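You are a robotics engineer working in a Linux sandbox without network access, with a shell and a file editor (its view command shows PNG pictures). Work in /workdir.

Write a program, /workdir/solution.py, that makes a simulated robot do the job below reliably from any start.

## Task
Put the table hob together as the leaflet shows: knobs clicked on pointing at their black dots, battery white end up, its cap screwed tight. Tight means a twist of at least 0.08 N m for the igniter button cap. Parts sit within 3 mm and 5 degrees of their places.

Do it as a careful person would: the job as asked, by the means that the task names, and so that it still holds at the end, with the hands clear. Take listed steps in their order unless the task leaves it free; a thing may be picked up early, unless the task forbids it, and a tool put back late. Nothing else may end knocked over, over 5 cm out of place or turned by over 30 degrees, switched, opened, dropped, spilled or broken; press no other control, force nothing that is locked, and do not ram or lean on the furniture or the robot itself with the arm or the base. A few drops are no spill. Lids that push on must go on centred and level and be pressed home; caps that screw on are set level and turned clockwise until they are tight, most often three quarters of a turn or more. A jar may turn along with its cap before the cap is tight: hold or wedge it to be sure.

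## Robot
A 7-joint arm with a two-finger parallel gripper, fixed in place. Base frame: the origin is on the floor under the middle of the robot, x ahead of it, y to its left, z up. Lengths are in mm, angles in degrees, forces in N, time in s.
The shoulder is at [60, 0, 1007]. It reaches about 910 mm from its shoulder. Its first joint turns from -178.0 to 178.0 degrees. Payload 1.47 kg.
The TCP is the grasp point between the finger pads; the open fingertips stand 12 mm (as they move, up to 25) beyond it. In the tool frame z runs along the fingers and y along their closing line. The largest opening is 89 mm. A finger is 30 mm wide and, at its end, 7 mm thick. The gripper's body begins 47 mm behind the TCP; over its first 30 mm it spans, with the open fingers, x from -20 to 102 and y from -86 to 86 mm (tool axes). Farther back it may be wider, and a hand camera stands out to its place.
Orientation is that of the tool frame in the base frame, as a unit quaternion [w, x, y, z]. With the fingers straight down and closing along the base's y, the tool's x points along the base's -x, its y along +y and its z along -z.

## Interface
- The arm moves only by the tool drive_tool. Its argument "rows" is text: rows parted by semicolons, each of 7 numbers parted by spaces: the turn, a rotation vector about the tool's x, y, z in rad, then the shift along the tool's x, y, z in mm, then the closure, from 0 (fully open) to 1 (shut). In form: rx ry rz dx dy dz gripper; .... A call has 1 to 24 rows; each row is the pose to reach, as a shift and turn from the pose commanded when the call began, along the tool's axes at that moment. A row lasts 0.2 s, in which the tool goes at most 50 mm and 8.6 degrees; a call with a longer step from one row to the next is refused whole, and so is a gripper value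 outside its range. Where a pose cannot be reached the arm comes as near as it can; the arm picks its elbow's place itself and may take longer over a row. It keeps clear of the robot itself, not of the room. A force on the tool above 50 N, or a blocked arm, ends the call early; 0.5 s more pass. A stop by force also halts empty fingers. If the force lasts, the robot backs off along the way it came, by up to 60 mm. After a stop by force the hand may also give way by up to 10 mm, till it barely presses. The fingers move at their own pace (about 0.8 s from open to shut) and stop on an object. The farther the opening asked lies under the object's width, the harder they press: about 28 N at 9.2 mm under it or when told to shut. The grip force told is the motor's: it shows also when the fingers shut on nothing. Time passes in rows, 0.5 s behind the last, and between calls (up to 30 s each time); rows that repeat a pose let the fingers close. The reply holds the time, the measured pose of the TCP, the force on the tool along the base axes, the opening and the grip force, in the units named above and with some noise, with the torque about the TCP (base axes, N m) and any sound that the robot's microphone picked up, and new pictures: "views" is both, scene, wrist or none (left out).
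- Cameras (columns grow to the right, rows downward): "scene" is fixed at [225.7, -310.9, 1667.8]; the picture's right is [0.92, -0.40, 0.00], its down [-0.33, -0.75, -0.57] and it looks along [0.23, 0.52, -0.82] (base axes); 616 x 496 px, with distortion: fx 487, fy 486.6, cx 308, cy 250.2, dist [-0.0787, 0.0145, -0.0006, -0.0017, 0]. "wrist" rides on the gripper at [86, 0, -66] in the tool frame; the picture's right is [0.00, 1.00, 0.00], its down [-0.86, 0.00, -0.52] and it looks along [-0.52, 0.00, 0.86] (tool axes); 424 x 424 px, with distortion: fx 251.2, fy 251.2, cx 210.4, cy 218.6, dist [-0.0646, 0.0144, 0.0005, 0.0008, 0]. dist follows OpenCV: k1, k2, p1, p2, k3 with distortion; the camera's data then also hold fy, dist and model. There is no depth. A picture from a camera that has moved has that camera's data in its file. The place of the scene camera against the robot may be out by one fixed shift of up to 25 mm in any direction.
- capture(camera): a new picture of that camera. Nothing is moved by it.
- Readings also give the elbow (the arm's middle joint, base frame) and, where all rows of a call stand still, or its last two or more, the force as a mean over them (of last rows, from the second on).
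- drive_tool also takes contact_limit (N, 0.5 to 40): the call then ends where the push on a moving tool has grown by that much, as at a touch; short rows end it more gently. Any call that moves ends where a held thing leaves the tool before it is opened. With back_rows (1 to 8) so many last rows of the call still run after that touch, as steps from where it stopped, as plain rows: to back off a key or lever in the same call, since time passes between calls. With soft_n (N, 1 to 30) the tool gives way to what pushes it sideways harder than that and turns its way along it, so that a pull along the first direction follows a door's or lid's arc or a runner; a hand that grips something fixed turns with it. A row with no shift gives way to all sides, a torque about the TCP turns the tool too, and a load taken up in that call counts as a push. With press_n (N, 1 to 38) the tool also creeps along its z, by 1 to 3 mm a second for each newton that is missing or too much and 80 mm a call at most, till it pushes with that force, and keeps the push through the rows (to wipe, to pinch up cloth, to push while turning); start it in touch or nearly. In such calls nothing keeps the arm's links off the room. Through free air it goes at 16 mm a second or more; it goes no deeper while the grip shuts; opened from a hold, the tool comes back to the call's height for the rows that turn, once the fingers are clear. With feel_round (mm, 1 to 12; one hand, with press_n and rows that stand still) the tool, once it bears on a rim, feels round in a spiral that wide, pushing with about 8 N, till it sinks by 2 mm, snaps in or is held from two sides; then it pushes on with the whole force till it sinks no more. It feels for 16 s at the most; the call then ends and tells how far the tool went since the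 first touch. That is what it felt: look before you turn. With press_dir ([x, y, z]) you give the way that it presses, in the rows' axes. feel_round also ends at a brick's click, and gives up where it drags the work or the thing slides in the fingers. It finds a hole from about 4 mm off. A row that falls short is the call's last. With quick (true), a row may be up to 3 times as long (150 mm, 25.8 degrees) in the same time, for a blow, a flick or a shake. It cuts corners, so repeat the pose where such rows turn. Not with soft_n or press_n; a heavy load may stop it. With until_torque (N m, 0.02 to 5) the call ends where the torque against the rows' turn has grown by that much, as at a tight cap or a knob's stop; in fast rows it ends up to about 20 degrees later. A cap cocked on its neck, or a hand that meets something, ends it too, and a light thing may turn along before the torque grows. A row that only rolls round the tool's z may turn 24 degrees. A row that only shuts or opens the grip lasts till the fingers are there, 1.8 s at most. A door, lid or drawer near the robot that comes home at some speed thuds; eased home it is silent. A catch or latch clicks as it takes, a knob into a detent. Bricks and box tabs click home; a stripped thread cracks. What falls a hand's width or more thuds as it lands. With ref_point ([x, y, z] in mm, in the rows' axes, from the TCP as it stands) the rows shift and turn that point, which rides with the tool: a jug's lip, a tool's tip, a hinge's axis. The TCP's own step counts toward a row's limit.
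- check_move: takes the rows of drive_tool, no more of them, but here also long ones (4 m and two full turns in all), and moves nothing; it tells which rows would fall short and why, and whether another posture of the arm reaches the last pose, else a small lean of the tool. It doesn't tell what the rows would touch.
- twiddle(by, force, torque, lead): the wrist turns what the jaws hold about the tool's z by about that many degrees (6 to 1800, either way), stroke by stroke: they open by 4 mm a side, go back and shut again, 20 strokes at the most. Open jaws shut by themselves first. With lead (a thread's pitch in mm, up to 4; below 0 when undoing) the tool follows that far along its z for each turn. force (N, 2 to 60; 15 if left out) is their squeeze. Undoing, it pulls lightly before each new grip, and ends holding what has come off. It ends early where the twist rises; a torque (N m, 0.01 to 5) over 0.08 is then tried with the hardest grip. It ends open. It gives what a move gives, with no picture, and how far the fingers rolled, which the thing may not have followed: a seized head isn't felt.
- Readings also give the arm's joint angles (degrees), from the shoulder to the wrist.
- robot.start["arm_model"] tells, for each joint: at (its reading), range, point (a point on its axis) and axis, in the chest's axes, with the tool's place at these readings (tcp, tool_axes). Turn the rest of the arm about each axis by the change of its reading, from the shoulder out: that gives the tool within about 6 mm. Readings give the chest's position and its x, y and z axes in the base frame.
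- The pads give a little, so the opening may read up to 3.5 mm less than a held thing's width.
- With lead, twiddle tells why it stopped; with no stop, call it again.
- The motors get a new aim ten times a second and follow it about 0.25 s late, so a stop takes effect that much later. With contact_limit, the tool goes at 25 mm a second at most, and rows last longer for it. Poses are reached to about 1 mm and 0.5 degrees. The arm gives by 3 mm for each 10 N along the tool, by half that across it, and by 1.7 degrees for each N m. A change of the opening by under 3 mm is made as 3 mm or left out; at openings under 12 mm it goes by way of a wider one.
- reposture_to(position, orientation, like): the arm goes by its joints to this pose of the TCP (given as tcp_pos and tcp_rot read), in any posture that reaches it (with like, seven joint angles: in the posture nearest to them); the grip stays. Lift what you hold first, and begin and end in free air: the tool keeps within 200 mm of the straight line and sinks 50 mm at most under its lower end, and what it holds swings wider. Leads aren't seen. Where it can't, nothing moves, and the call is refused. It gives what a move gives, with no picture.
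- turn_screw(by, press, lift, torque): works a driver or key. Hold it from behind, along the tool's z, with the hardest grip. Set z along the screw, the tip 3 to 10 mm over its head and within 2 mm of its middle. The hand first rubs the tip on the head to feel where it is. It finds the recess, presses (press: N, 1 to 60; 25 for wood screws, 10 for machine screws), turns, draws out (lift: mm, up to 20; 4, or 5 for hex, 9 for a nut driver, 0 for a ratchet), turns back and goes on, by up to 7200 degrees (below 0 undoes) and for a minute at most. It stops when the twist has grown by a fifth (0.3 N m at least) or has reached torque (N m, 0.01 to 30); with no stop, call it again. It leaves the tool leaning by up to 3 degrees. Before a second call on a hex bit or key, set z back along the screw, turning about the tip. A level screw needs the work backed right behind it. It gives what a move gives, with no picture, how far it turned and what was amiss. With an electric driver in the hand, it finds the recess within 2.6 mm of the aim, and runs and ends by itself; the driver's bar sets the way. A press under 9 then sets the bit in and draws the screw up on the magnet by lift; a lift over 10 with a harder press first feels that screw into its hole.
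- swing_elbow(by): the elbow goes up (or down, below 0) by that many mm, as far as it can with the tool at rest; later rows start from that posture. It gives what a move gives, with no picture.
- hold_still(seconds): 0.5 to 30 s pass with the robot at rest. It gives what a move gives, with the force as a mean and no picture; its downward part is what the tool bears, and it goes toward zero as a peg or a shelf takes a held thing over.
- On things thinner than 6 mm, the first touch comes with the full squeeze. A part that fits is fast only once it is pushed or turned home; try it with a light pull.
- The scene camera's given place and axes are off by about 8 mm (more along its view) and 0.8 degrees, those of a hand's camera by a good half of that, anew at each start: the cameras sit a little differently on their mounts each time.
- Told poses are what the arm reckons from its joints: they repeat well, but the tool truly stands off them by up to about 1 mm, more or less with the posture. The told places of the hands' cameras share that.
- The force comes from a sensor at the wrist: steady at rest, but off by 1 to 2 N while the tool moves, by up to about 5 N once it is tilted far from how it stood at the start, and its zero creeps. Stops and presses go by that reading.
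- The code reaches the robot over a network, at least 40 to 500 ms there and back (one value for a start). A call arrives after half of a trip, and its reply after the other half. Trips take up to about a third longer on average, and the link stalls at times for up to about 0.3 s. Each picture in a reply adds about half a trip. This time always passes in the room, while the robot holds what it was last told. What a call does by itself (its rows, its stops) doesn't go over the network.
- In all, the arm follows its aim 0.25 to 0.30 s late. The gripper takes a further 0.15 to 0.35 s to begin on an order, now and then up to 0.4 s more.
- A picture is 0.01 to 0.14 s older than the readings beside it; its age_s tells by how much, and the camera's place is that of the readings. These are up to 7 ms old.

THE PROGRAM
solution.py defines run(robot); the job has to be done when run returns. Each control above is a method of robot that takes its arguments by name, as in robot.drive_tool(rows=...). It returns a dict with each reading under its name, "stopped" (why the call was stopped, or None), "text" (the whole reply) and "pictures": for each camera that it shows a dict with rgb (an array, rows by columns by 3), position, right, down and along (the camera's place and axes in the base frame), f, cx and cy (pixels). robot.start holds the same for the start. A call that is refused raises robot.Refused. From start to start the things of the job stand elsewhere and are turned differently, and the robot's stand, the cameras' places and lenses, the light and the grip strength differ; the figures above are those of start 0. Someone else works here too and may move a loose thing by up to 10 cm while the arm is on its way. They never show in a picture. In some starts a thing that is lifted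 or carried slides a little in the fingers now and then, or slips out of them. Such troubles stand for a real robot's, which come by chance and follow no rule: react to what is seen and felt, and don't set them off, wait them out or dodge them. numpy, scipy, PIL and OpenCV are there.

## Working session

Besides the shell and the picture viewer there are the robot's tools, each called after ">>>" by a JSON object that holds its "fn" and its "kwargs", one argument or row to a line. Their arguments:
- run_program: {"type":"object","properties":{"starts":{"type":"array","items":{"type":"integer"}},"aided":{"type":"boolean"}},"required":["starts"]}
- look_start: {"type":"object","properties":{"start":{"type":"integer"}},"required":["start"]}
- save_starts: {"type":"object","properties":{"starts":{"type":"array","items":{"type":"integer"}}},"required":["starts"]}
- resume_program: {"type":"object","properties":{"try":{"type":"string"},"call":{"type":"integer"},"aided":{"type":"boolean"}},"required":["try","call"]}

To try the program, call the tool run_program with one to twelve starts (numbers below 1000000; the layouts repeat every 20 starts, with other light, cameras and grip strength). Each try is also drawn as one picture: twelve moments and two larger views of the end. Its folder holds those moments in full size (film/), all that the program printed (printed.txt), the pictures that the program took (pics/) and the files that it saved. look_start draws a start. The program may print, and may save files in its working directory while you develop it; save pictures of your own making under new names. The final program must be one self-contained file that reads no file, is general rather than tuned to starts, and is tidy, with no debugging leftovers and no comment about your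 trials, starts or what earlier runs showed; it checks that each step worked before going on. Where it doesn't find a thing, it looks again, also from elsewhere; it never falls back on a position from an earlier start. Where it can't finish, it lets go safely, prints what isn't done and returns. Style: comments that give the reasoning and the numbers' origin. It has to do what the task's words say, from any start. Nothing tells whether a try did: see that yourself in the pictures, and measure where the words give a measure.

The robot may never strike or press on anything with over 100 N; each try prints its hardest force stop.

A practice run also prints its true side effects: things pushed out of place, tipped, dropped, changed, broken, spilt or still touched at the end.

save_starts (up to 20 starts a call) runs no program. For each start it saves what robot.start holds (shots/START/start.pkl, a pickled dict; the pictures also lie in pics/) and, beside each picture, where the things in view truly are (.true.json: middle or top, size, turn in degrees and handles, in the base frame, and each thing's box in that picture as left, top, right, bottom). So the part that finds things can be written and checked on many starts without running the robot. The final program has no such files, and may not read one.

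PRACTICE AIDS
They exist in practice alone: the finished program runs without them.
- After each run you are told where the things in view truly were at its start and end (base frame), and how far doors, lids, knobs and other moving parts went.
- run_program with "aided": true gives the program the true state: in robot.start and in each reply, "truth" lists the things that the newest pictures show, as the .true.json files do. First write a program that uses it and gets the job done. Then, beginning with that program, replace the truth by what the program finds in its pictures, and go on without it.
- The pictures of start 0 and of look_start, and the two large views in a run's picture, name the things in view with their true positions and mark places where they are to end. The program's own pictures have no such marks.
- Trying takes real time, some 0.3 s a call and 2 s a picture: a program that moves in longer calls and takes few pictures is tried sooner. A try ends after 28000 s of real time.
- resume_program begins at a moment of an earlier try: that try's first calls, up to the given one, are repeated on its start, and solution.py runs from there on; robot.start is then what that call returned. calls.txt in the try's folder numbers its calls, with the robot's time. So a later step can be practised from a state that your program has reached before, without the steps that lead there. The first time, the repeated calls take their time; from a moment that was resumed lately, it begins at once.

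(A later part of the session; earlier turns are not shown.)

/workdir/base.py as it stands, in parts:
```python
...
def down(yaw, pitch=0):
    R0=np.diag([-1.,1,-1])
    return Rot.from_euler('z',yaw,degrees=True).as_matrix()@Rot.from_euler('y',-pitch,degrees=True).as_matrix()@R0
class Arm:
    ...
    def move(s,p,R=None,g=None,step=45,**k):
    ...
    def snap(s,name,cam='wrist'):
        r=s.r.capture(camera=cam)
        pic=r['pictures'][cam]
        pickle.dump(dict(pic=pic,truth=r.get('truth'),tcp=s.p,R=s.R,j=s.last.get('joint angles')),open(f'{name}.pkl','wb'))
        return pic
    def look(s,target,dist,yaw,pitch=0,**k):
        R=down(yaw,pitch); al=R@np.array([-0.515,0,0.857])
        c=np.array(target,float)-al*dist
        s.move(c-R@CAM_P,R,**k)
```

>>> {"fn": "run_program", "kwargs": {
  "starts": [4],
  "aided": true
}}

```text
start 4: the program ran to its end; ended at 30 s after 30 calls; force stops 0; side effects: none; picture: runs/003_start4/film.png
truly, at the start (base frame, mm): drip dish middle [402.0, 304.0, 747.0], turned 178.0 degrees; large burner head middle [374.0, 143.0, 753.0], turned -124.0 degrees; large burner cap middle [355.0, 35.0, 747.0], turned 119.0 degrees; pan support middle [587.0, 287.0, 767.0], turned -100.0 degrees; drip dish middle [426.0, -275.0, 747.0], turned -176.0 degrees; small burner head middle [384.0, -139.0, 753.0], turned -72.0 degrees; small burner cap middle [349.0, -44.0, 747.0], turned 170.0 degrees; pan support middle [600.0, -275.0, 767.0], turned 170.0 degrees; battery middle [289.0, 6.0, 765.0], turned 90.0 degrees; hob knob middle [294.0, 297.0, 752.0], turned 5.0 degrees; hob knob middle [288.0, -221.0, 752.0], turned -108.0 degrees; igniter button cap middle [305.0, -127.0, 756.0], turned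 -57.0 degrees; table hob middle [555.0, 0.0, 784.0], turned -90.0 degrees; leaflet middle [817.0, -10.0, 873.0], turned -88.0 degrees; tap knob middle [520.0, -425.0, 755.0], turned 180.0 degrees; red index cap middle [420.0, -430.0, 748.0], turned 180.0 degrees
truly, at the end (base frame, mm): drip dish middle [402.0, 304.0, 747.0], turned 178.0 degrees; large burner head middle [374.0, 143.0, 753.0], turned -124.0 degrees; large burner cap middle [355.0, 35.0, 747.0], turned 119.0 degrees; pan support middle [587.0, 287.0, 767.0], turned -100.0 degrees; drip dish middle [426.0, -275.0, 747.0], turned -176.0 degrees; small burner head middle [384.0, -139.0, 753.0], turned -72.0 degrees; small burner cap middle [349.0, -44.0, 747.0], turned 170.0 degrees; pan support middle [600.0, -275.0, 767.0], turned 170.0 degrees; battery middle [289.0, 6.0, 765.0], turned 90.0 degrees; hob knob middle [294.0, 297.0, 752.0], turned 5.0 degrees; hob knob middle [288.0, -221.0, 752.0], turned -108.0 degrees; igniter button cap middle [305.0, -127.0, 756.0], turned -57.0 degrees; table hob middle [555.0, 0.0, 784.0], turned -90.0 degrees; leaflet middle [817.0, -10.0, 873.0], turned -88.0 degrees
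.0]}, {'name': 'pan support', 'centre': [600.0, -275.0, 767.0], 'size': [142.0, 142.0, 54.0], 'yaw': 170.0, 'tilt': 0, 'foot_top_z': [740.0, 794.0]}, {'name': 'battery', 'centre': [289.0, 6.0, 765.0], 'size': [14.0, 14.0, 50.0], 'yaw': 90.0, 'tilt': 0, 'foot_top_z': [740.0, 790.0]}, {'name': 'hob knob', 'centre': [294.0, 297.0, 752.0], 'size': [38.0, 38.0, 23.0], 'yaw': 5.0, 'tilt': 0, 'foot_top_z': [740.0, 763.0]}, {'name': 'hob knob', 'centre': [288.0, -221.0, 752.0], 'size': [38.0, 38.0, 23.0], 'yaw': -108.0, 'tilt': 0, 'foot_top_z': [740.0, 763.0]}, {'name': 'igniter button cap', 'centre': [305.0, -127.0, 756.0], 'size': [30.0, 30.0, 32.0], 'yaw': -57.0, 'tilt': 0, 'foot_top_z': [740.0, 772.0]}, {'name': 'table hob', 'centre': [555.0, 0.0, 784.0], 'size': [350.0, 230.0, 88.0], 'yaw': -90.0, 'tilt': 0, 'foot_top_z': [740.0, 828.0]}, {'name': 'leaflet', 'centre': [817.0, -10.0, 873.0], 'size': [420.0, 193.0, 265.0], 'yaw': -88.0, 'tilt': 0, 'foot_top_z': [740.0, 1005.0]}, {'name': 'tap knob', 'centre': [520.0, -425.0, 755.0], 'size': [45.0, 45.0, 31.0], 'yaw': 180.0, 'tilt': 0, 'foot_top_z': [740.0, 771.0]}, {'name': 'red index cap', 'centre': [420.0, -430.0, 748.0], 'size': [26.0, 26.0, 15.0], 'yaw': 180.0, 'tilt': 0, 'foot_top_z': [740.0, 755.0]}]
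time_s: 1.2
tcp_pos: [449.9, 0.3, 1000.1]
tcp_rot: [0.002, 0.001, 1.0, -0.001]
ft_force: [-0.6, -0.4, -0.1]
wrist_torque: [0.07, -0.06, -0.01]
gripper_width: 88.7
finger_force: 0.0
joint angles: [-87.3, -56.1, 61.7, 124.5, 47.0, 90.2, 139.3]
elbow: [95.1, 231.0, 1190.8]
joints allow a turn about the tool's z of: [50.0, -350.0]
chest position: [-0.2, 0.0, 1007.2]
chest axes: [[1.0, 0.0, 0.0], [0.0, 1.0, 0.0], [0.0, 0.0, 1.0]]
time_s: 2.7
tcp_pos: [622.2, -9.8, 1033.3]
tcp_rot: [0.211, -0.001, 0.977, 0.002]
ft_force: [-0.2, -0.6, -0.1]
wrist_torque: [0.09, -0.03, 0.03]
gripper_width: 88.7
finger_force: 0.1
joint angles: [-103.0, -51.1, 76.2, 110.7, 65.1, 68.3, 138.8]
elbow: [159.1, 203.0, 1201.0]
joints allow a turn about the tool's z of: [40.0, -350.0]
chest position: [-0.2, 0.0, 1007.2]
chest axes: [[1.0, 0.0, 0.0], [0.0, 1.0, 0.0], [0.0, 0.0, 1.0]]
0 0 [ 772.3  139.8 1034.2] None
0 1 [ 771.7   40.1 1034.2] None
0 2 [ 772.4  -58.9 1033.1] None
0 3 [ 770.8 -160.4 1034.4] None
1 0 [734.3 138.8 964. ] None
1 1 [735.3  41.6 963.1] None
1 2 [735.  -58.9 963.5] None
1 3 [ 734.  -161.5  963.3] None
2 0 [693.8 138.9 912.6] None
2 1 [693.3  41.8 914.2] None
2 2 [692.8 -61.1 913.1] None
2 3 [ 693.  -160.8  913.1] None
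```

```bash
cd /workdir; ls runs/003_start4 runs/003_start4/pics; cat runs/003_start4/calls.txt | head -5; cat > show.py <<'E'
import sys,pickle,cv2,numpy as np
# show.py out cols scale files...
out,cols,sc=sys.argv[1],int(sys.argv[2]),float(sys.argv[3])
ims=[]
for f in sys.argv[4:]:
    crop=None
    if ':' in f: f,c=f.split(':'); crop=list(map(int,c.split(',')))
    im=pickle.load(open(f,'rb'))['pic']['rgb'][:,:,::-1] if f.endswith('pkl') else cv2.imread(f)
    if crop: im=im[crop[1]:crop[3],crop[0]:crop[2]]
    im=cv2.resize(np.ascontiguousarray(im),None,fx=sc,fy=sc,interpolation=cv2.INTER_CUBIC)
    cv2.putText(im,f.split('/')[-1][:-4],(4,14),0,0.5,(0,0,255),1)
    ims.append(im)
h=max(i.shape[0] for i in ims); w=max(i.shape[1] for i in ims)
ims=[cv2.copyMakeBorder(i,0,h-i.shape[0],0,w-i.shape[1],0) for i in ims]
while len(ims)%cols: ims.append(np.zeros_like(ims[0]))
cv2.imwrite('v/'+out+'.png',np.vstack([np.hstack(ims[i:i+cols]) for i in range(0,len(ims),cols)]))
E
R=runs/003_start4; python3 show.py a 2 2.2 $R/leaf_all.pkl $R/hob_top.pkl; python3 show.py b 4 1.1 $R/leaf_[012]?.pkl
```

```text
runs/003_start4:
calls.txt
film
film.png
hob_top.pkl
leaf_00.pkl
leaf_01.pkl
leaf_02.pkl
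leaf_03.pkl
leaf_10.pkl
leaf_11.pkl
leaf_12.pkl
leaf_13.pkl
leaf_20.pkl
leaf_21.pkl
leaf_22.pkl
leaf_23.pkl
leaf_all.pkl
pics
printed.txt
solution.py

runs/003_start4/pics:
000_scene.json
000_scene.png
000_wrist.json
000_wrist.png
003_wrist.json
003_wrist.png
005_wrist.json
005_wrist.png
008_wrist.json
008_wrist.png
010_wrist.json
010_wrist.png
012_wrist.json
012_wrist.png
015_wrist.json
015_wrist.png
017_wrist.json
017_wrist.png
019_wrist.json
019_wrist.png
021_wrist.json
021_wrist.png
024_wrist.json
024_wrist.png
026_wrist.json
026_wrist.png
029_wrist.json
029_wrist.png
031_wrist.json
031_wrist.png
035_wrist.json
035_wrist.png
1 1.2 s drive_tool
2 2.7 s drive_tool
3 2.9 s capture
4 4.8 s drive_tool
5 5.0 s capture
```

View /workdir/v/a.png

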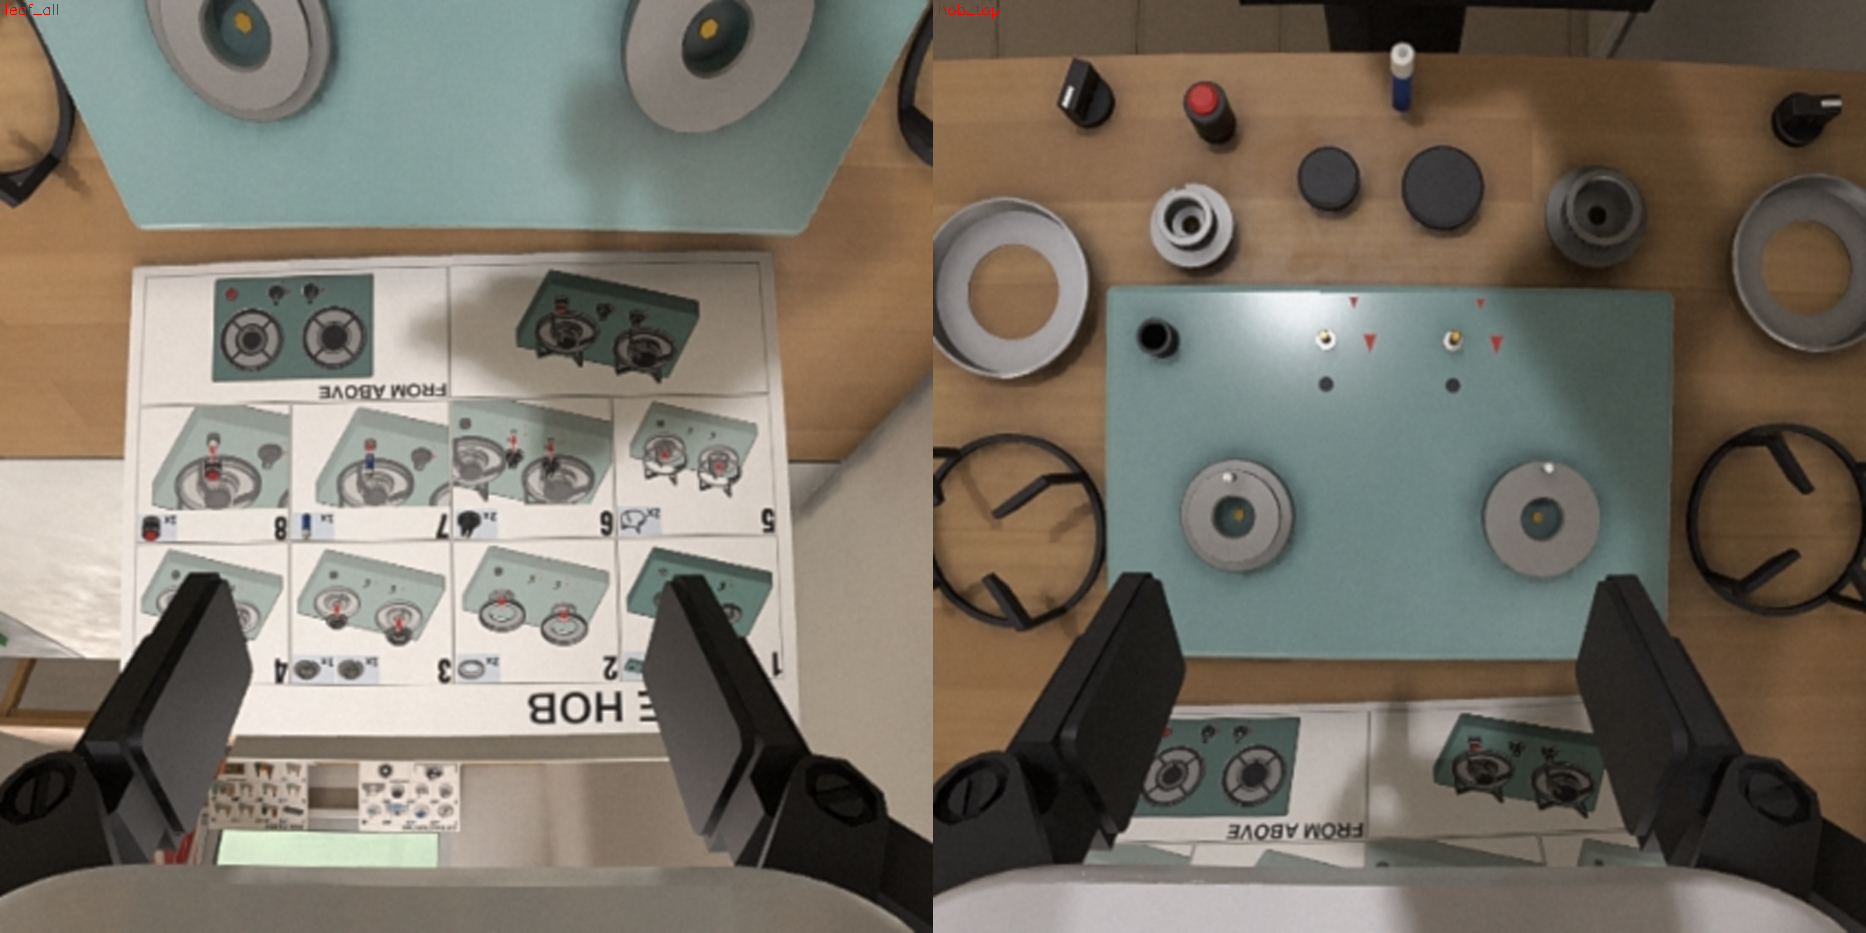

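View /workdir/v/b.png

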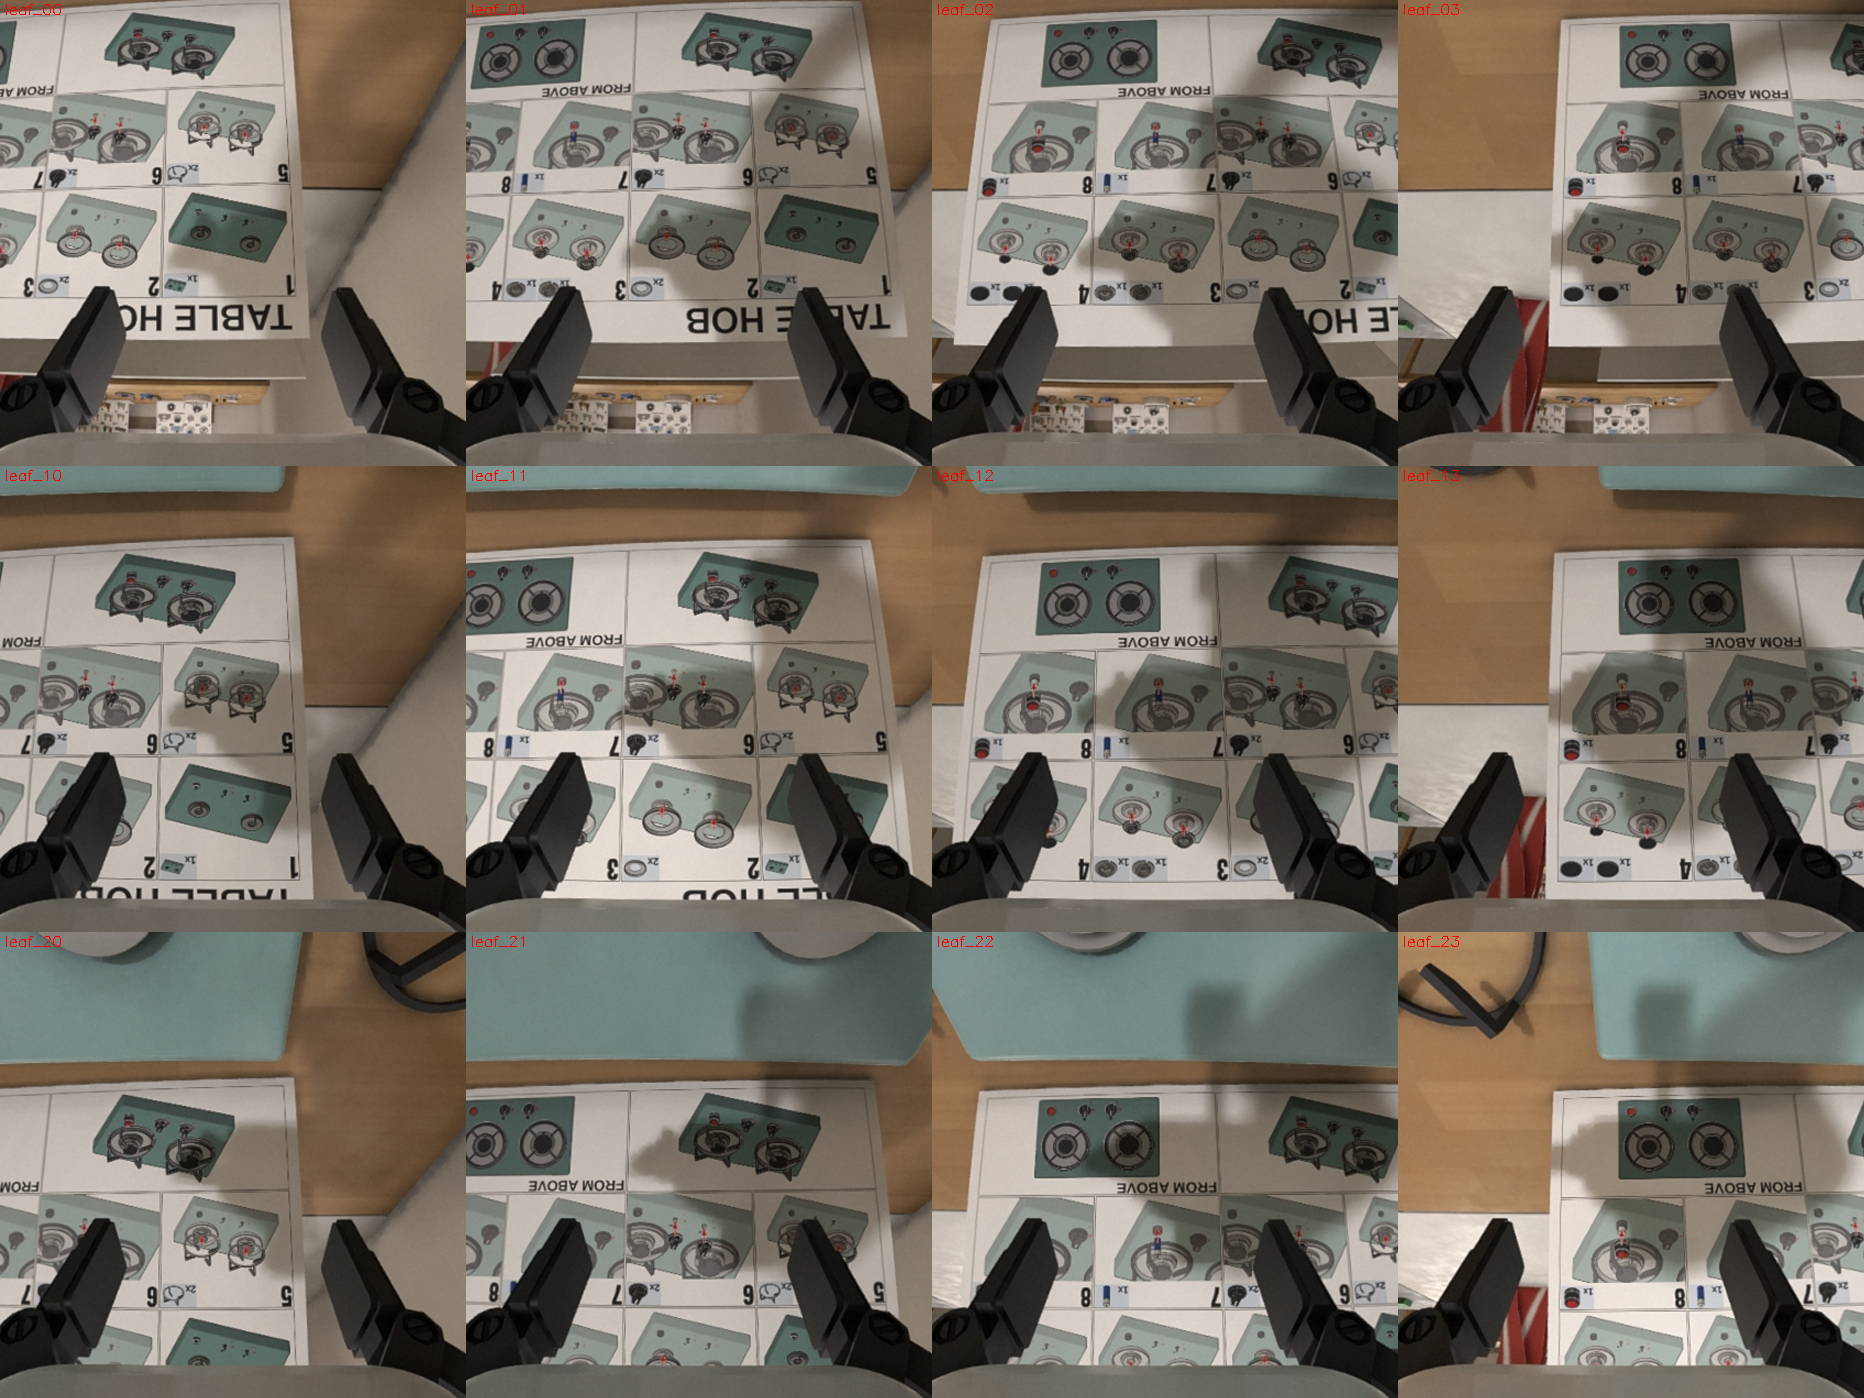

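```bash
cd /workdir; cat base.py > solution.py; cat >> solution.py <<'E'
def run(robot):
    a=Arm(robot)
    a.move([450,0,1000],down(0))
    a.look([745,-115,795],150,0,30); a.snap('leaf_above')
    a.look([745,95,795],150,0,30); a.snap('leaf_fin')
    a.move([450,0,1000],down(0))
    a.move([450,0,1000],down(90)); print(a.last['text'])
    a.move([450,0,1000],down(180)); print(a.last['text'])
    T={}
    for t in robot.start['truth']: T.setdefault(t['name'],[]).append(t)
    def views(name,c,ztcp,yaws=(180,90,270),offs=(45,)):
        for yaw in yaws:
          for o in offs:
            R=down(yaw)
            p=np.array([c[0],c[1],ztcp])-R[:,0]*o
            a.move([a.p[0],a.p[1],max(a.p[2],870)])
            a.move([p[0],p[1],max(ztcp,870)],R); a.move(p,R); a.snap(f'{name}_{yaw}_{o}')
    views('bl',[585,85],850,(180,90),(0,70))
    views('bs',[585,-85],850,(180,270),(0,70))
    views('st',[475,0],850,(180,90,270),(0,70))
    views('bh',[475,-140],850,(180,270),(0,70))
    for n,k in [('large burner head','hl'),('small burner head','hs'),('large burner cap','cl'),('hob knob','kn'),('battery','ba'),('igniter button cap','ig'),('drip dish','di'),('pan support','ps')]:
        t=T[n][-1]
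        views(k,t['centre'],t['foot_top_z'][1]+35,(90,270),(0,70))
E
```

```text
(no output)
```

>>> {"fn": "run_program", "kwargs": {
  "starts": [4],
  "aided": true
}}

```text
start 4: the program ran to its end; ended at 251 s after 208 calls; force stops 0; side effects: none; picture: runs/004_start4/film.png
truly, at the start (base frame, mm): drip dish middle [402.0, 304.0, 747.0], turned 178.0 degrees; large burner head middle [374.0, 143.0, 753.0], turned -124.0 degrees; large burner cap middle [355.0, 35.0, 747.0], turned 119.0 degrees; pan support middle [587.0, 287.0, 767.0], turned -100.0 degrees; drip dish middle [426.0, -275.0, 747.0], turned -176.0 degrees; small burner head middle [384.0, -139.0, 753.0], turned -72.0 degrees; small burner cap middle [349.0, -44.0, 747.0], turned 170.0 degrees; pan support middle [600.0, -275.0, 767.0], turned 170.0 degrees; battery middle [289.0, 6.0, 765.0], turned 90.0 degrees; hob knob middle [294.0, 297.0, 752.0], turned 5.0 degrees; hob knob middle [288.0, -221.0, 752.0], turned -108.0 degrees; igniter button cap middle [305.0, -127.0, 756.0], turned -57.0 degrees; table hob middle [555.0, 0.0, 784.0], turned -90.0 degrees; leaflet middle [817.0, -10.0, 873.0], turned -88.0 degrees; tap knob middle [520.0, -425.0, 755.0], turned 180.0 degrees; red index cap middle [420.0, -430.0, 748.0], turned 180.0 degrees
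truly, at the end (base frame, mm): drip dish middle [402.0, 304.0, 747.0], turned 178.0 degrees; large burner head middle [374.0, 143.0, 753.0], turned -124.0 degrees; large burner cap middle [355.0, 35.0, 747.0], turned 119.0 degrees; pan support middle [587.0, 287.0, 767.0], turned -100.0 degrees; drip dish middle [426.0, -275.0, 747.0], turned -176.0 degrees; small burner cap middle [349.0, -44.0, 747.0], turned 170.0 degrees; pan support middle [600.0, -275.0, 767.0], turned 170.0 degrees; hob knob middle [294.0, 297.0, 752.0], turned 5.0 degrees; hob knob middle [288.0, -221.0, 752.0], turned -108.0 degrees; tap knob middle [520.0, -425.0, 755.0], turned 180.0 degrees; valve shroud middle [510.0, -520.0, 761.0], turned 180.0 degrees; red index cap middle [420.0, -430.0, 748.0], turned 180.0 degrees; tap valve middle [410.0, -520.0, 762.0], turned 180.0 degrees; tap knob middle [335.0, -410.0, 755.0], turned 180.0 degrees; table hob middle [555.0, 0.0, 784.0], turned -90.0 degrees; washer jumper middle [330.0, -575.0, 754.0], turned 180.0 degrees
time_s: 11.1
tcp_pos: [450.0, -0.6, 999.9]
tcp_rot: [-0.001, -0.707, 0.708, 0.003]
ft_force: [0.1, -0.5, 0.7]
wrist_torque: [0.07, 0.01, 0.01]
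gripper_width: 88.7
finger_force: 0.1
joint angles: [-66.2, -31.6, 55.0, 126.7, 26.5, 74.8, 66.8]
elbow: [48.2, 133.9, 1272.0]
joints allow a turn about the tool's z of: [140.0, -260.0]
chest position: [-0.2, 0.0, 1007.2]
chest axes: [[1.0, 0.0, 0.0], [0.0, 1.0, 0.0], [0.0, 0.0, 1.0]]
time_s: 14.2
tcp_pos: [450.2, 0.2, 999.2]
tcp_rot: [0.001, 1.0, 0.002, 0.001]
ft_force: [-0.1, 0.0, 0.4]
wrist_torque: [0.0, -0.01, -0.01]
gripper_width: 88.7
finger_force: 0.1
joint angles: [-46.5, -22.5, 40.8, 128.1, 15.3, 69.8, -13.5]
elbow: [33.1, 77.9, 1293.0]
joints allow a turn about the tool's z of: [230.0, -170.0]
chest position: [-0.2, 0.0, 1007.2]
chest axes: [[1.0, 0.0, 0.0], [0.0, 1.0, 0.0], [0.0, 0.0, 1.0]]
```

```bash
cd /workdir; R=runs/004_start4; python3 show.py a 2 2.2 $R/leaf_above.pkl $R/leaf_fin.pkl; python3 show.py b 4 1.1 $R/b[ls]_*.pkl $R/st_*.pkl $R/bh_180*.pkl;  python3 show.py c 4 1.1 $R/h[ls]_*.pkl $R/cl_*.pkl $R/kn_*.pkl; python3 show.py d 4 1.1 $R/ba_*.pkl $R/ig_*.pkl $R/di_*.pkl $R/ps_*.pkl
```

```text
(no output)
```

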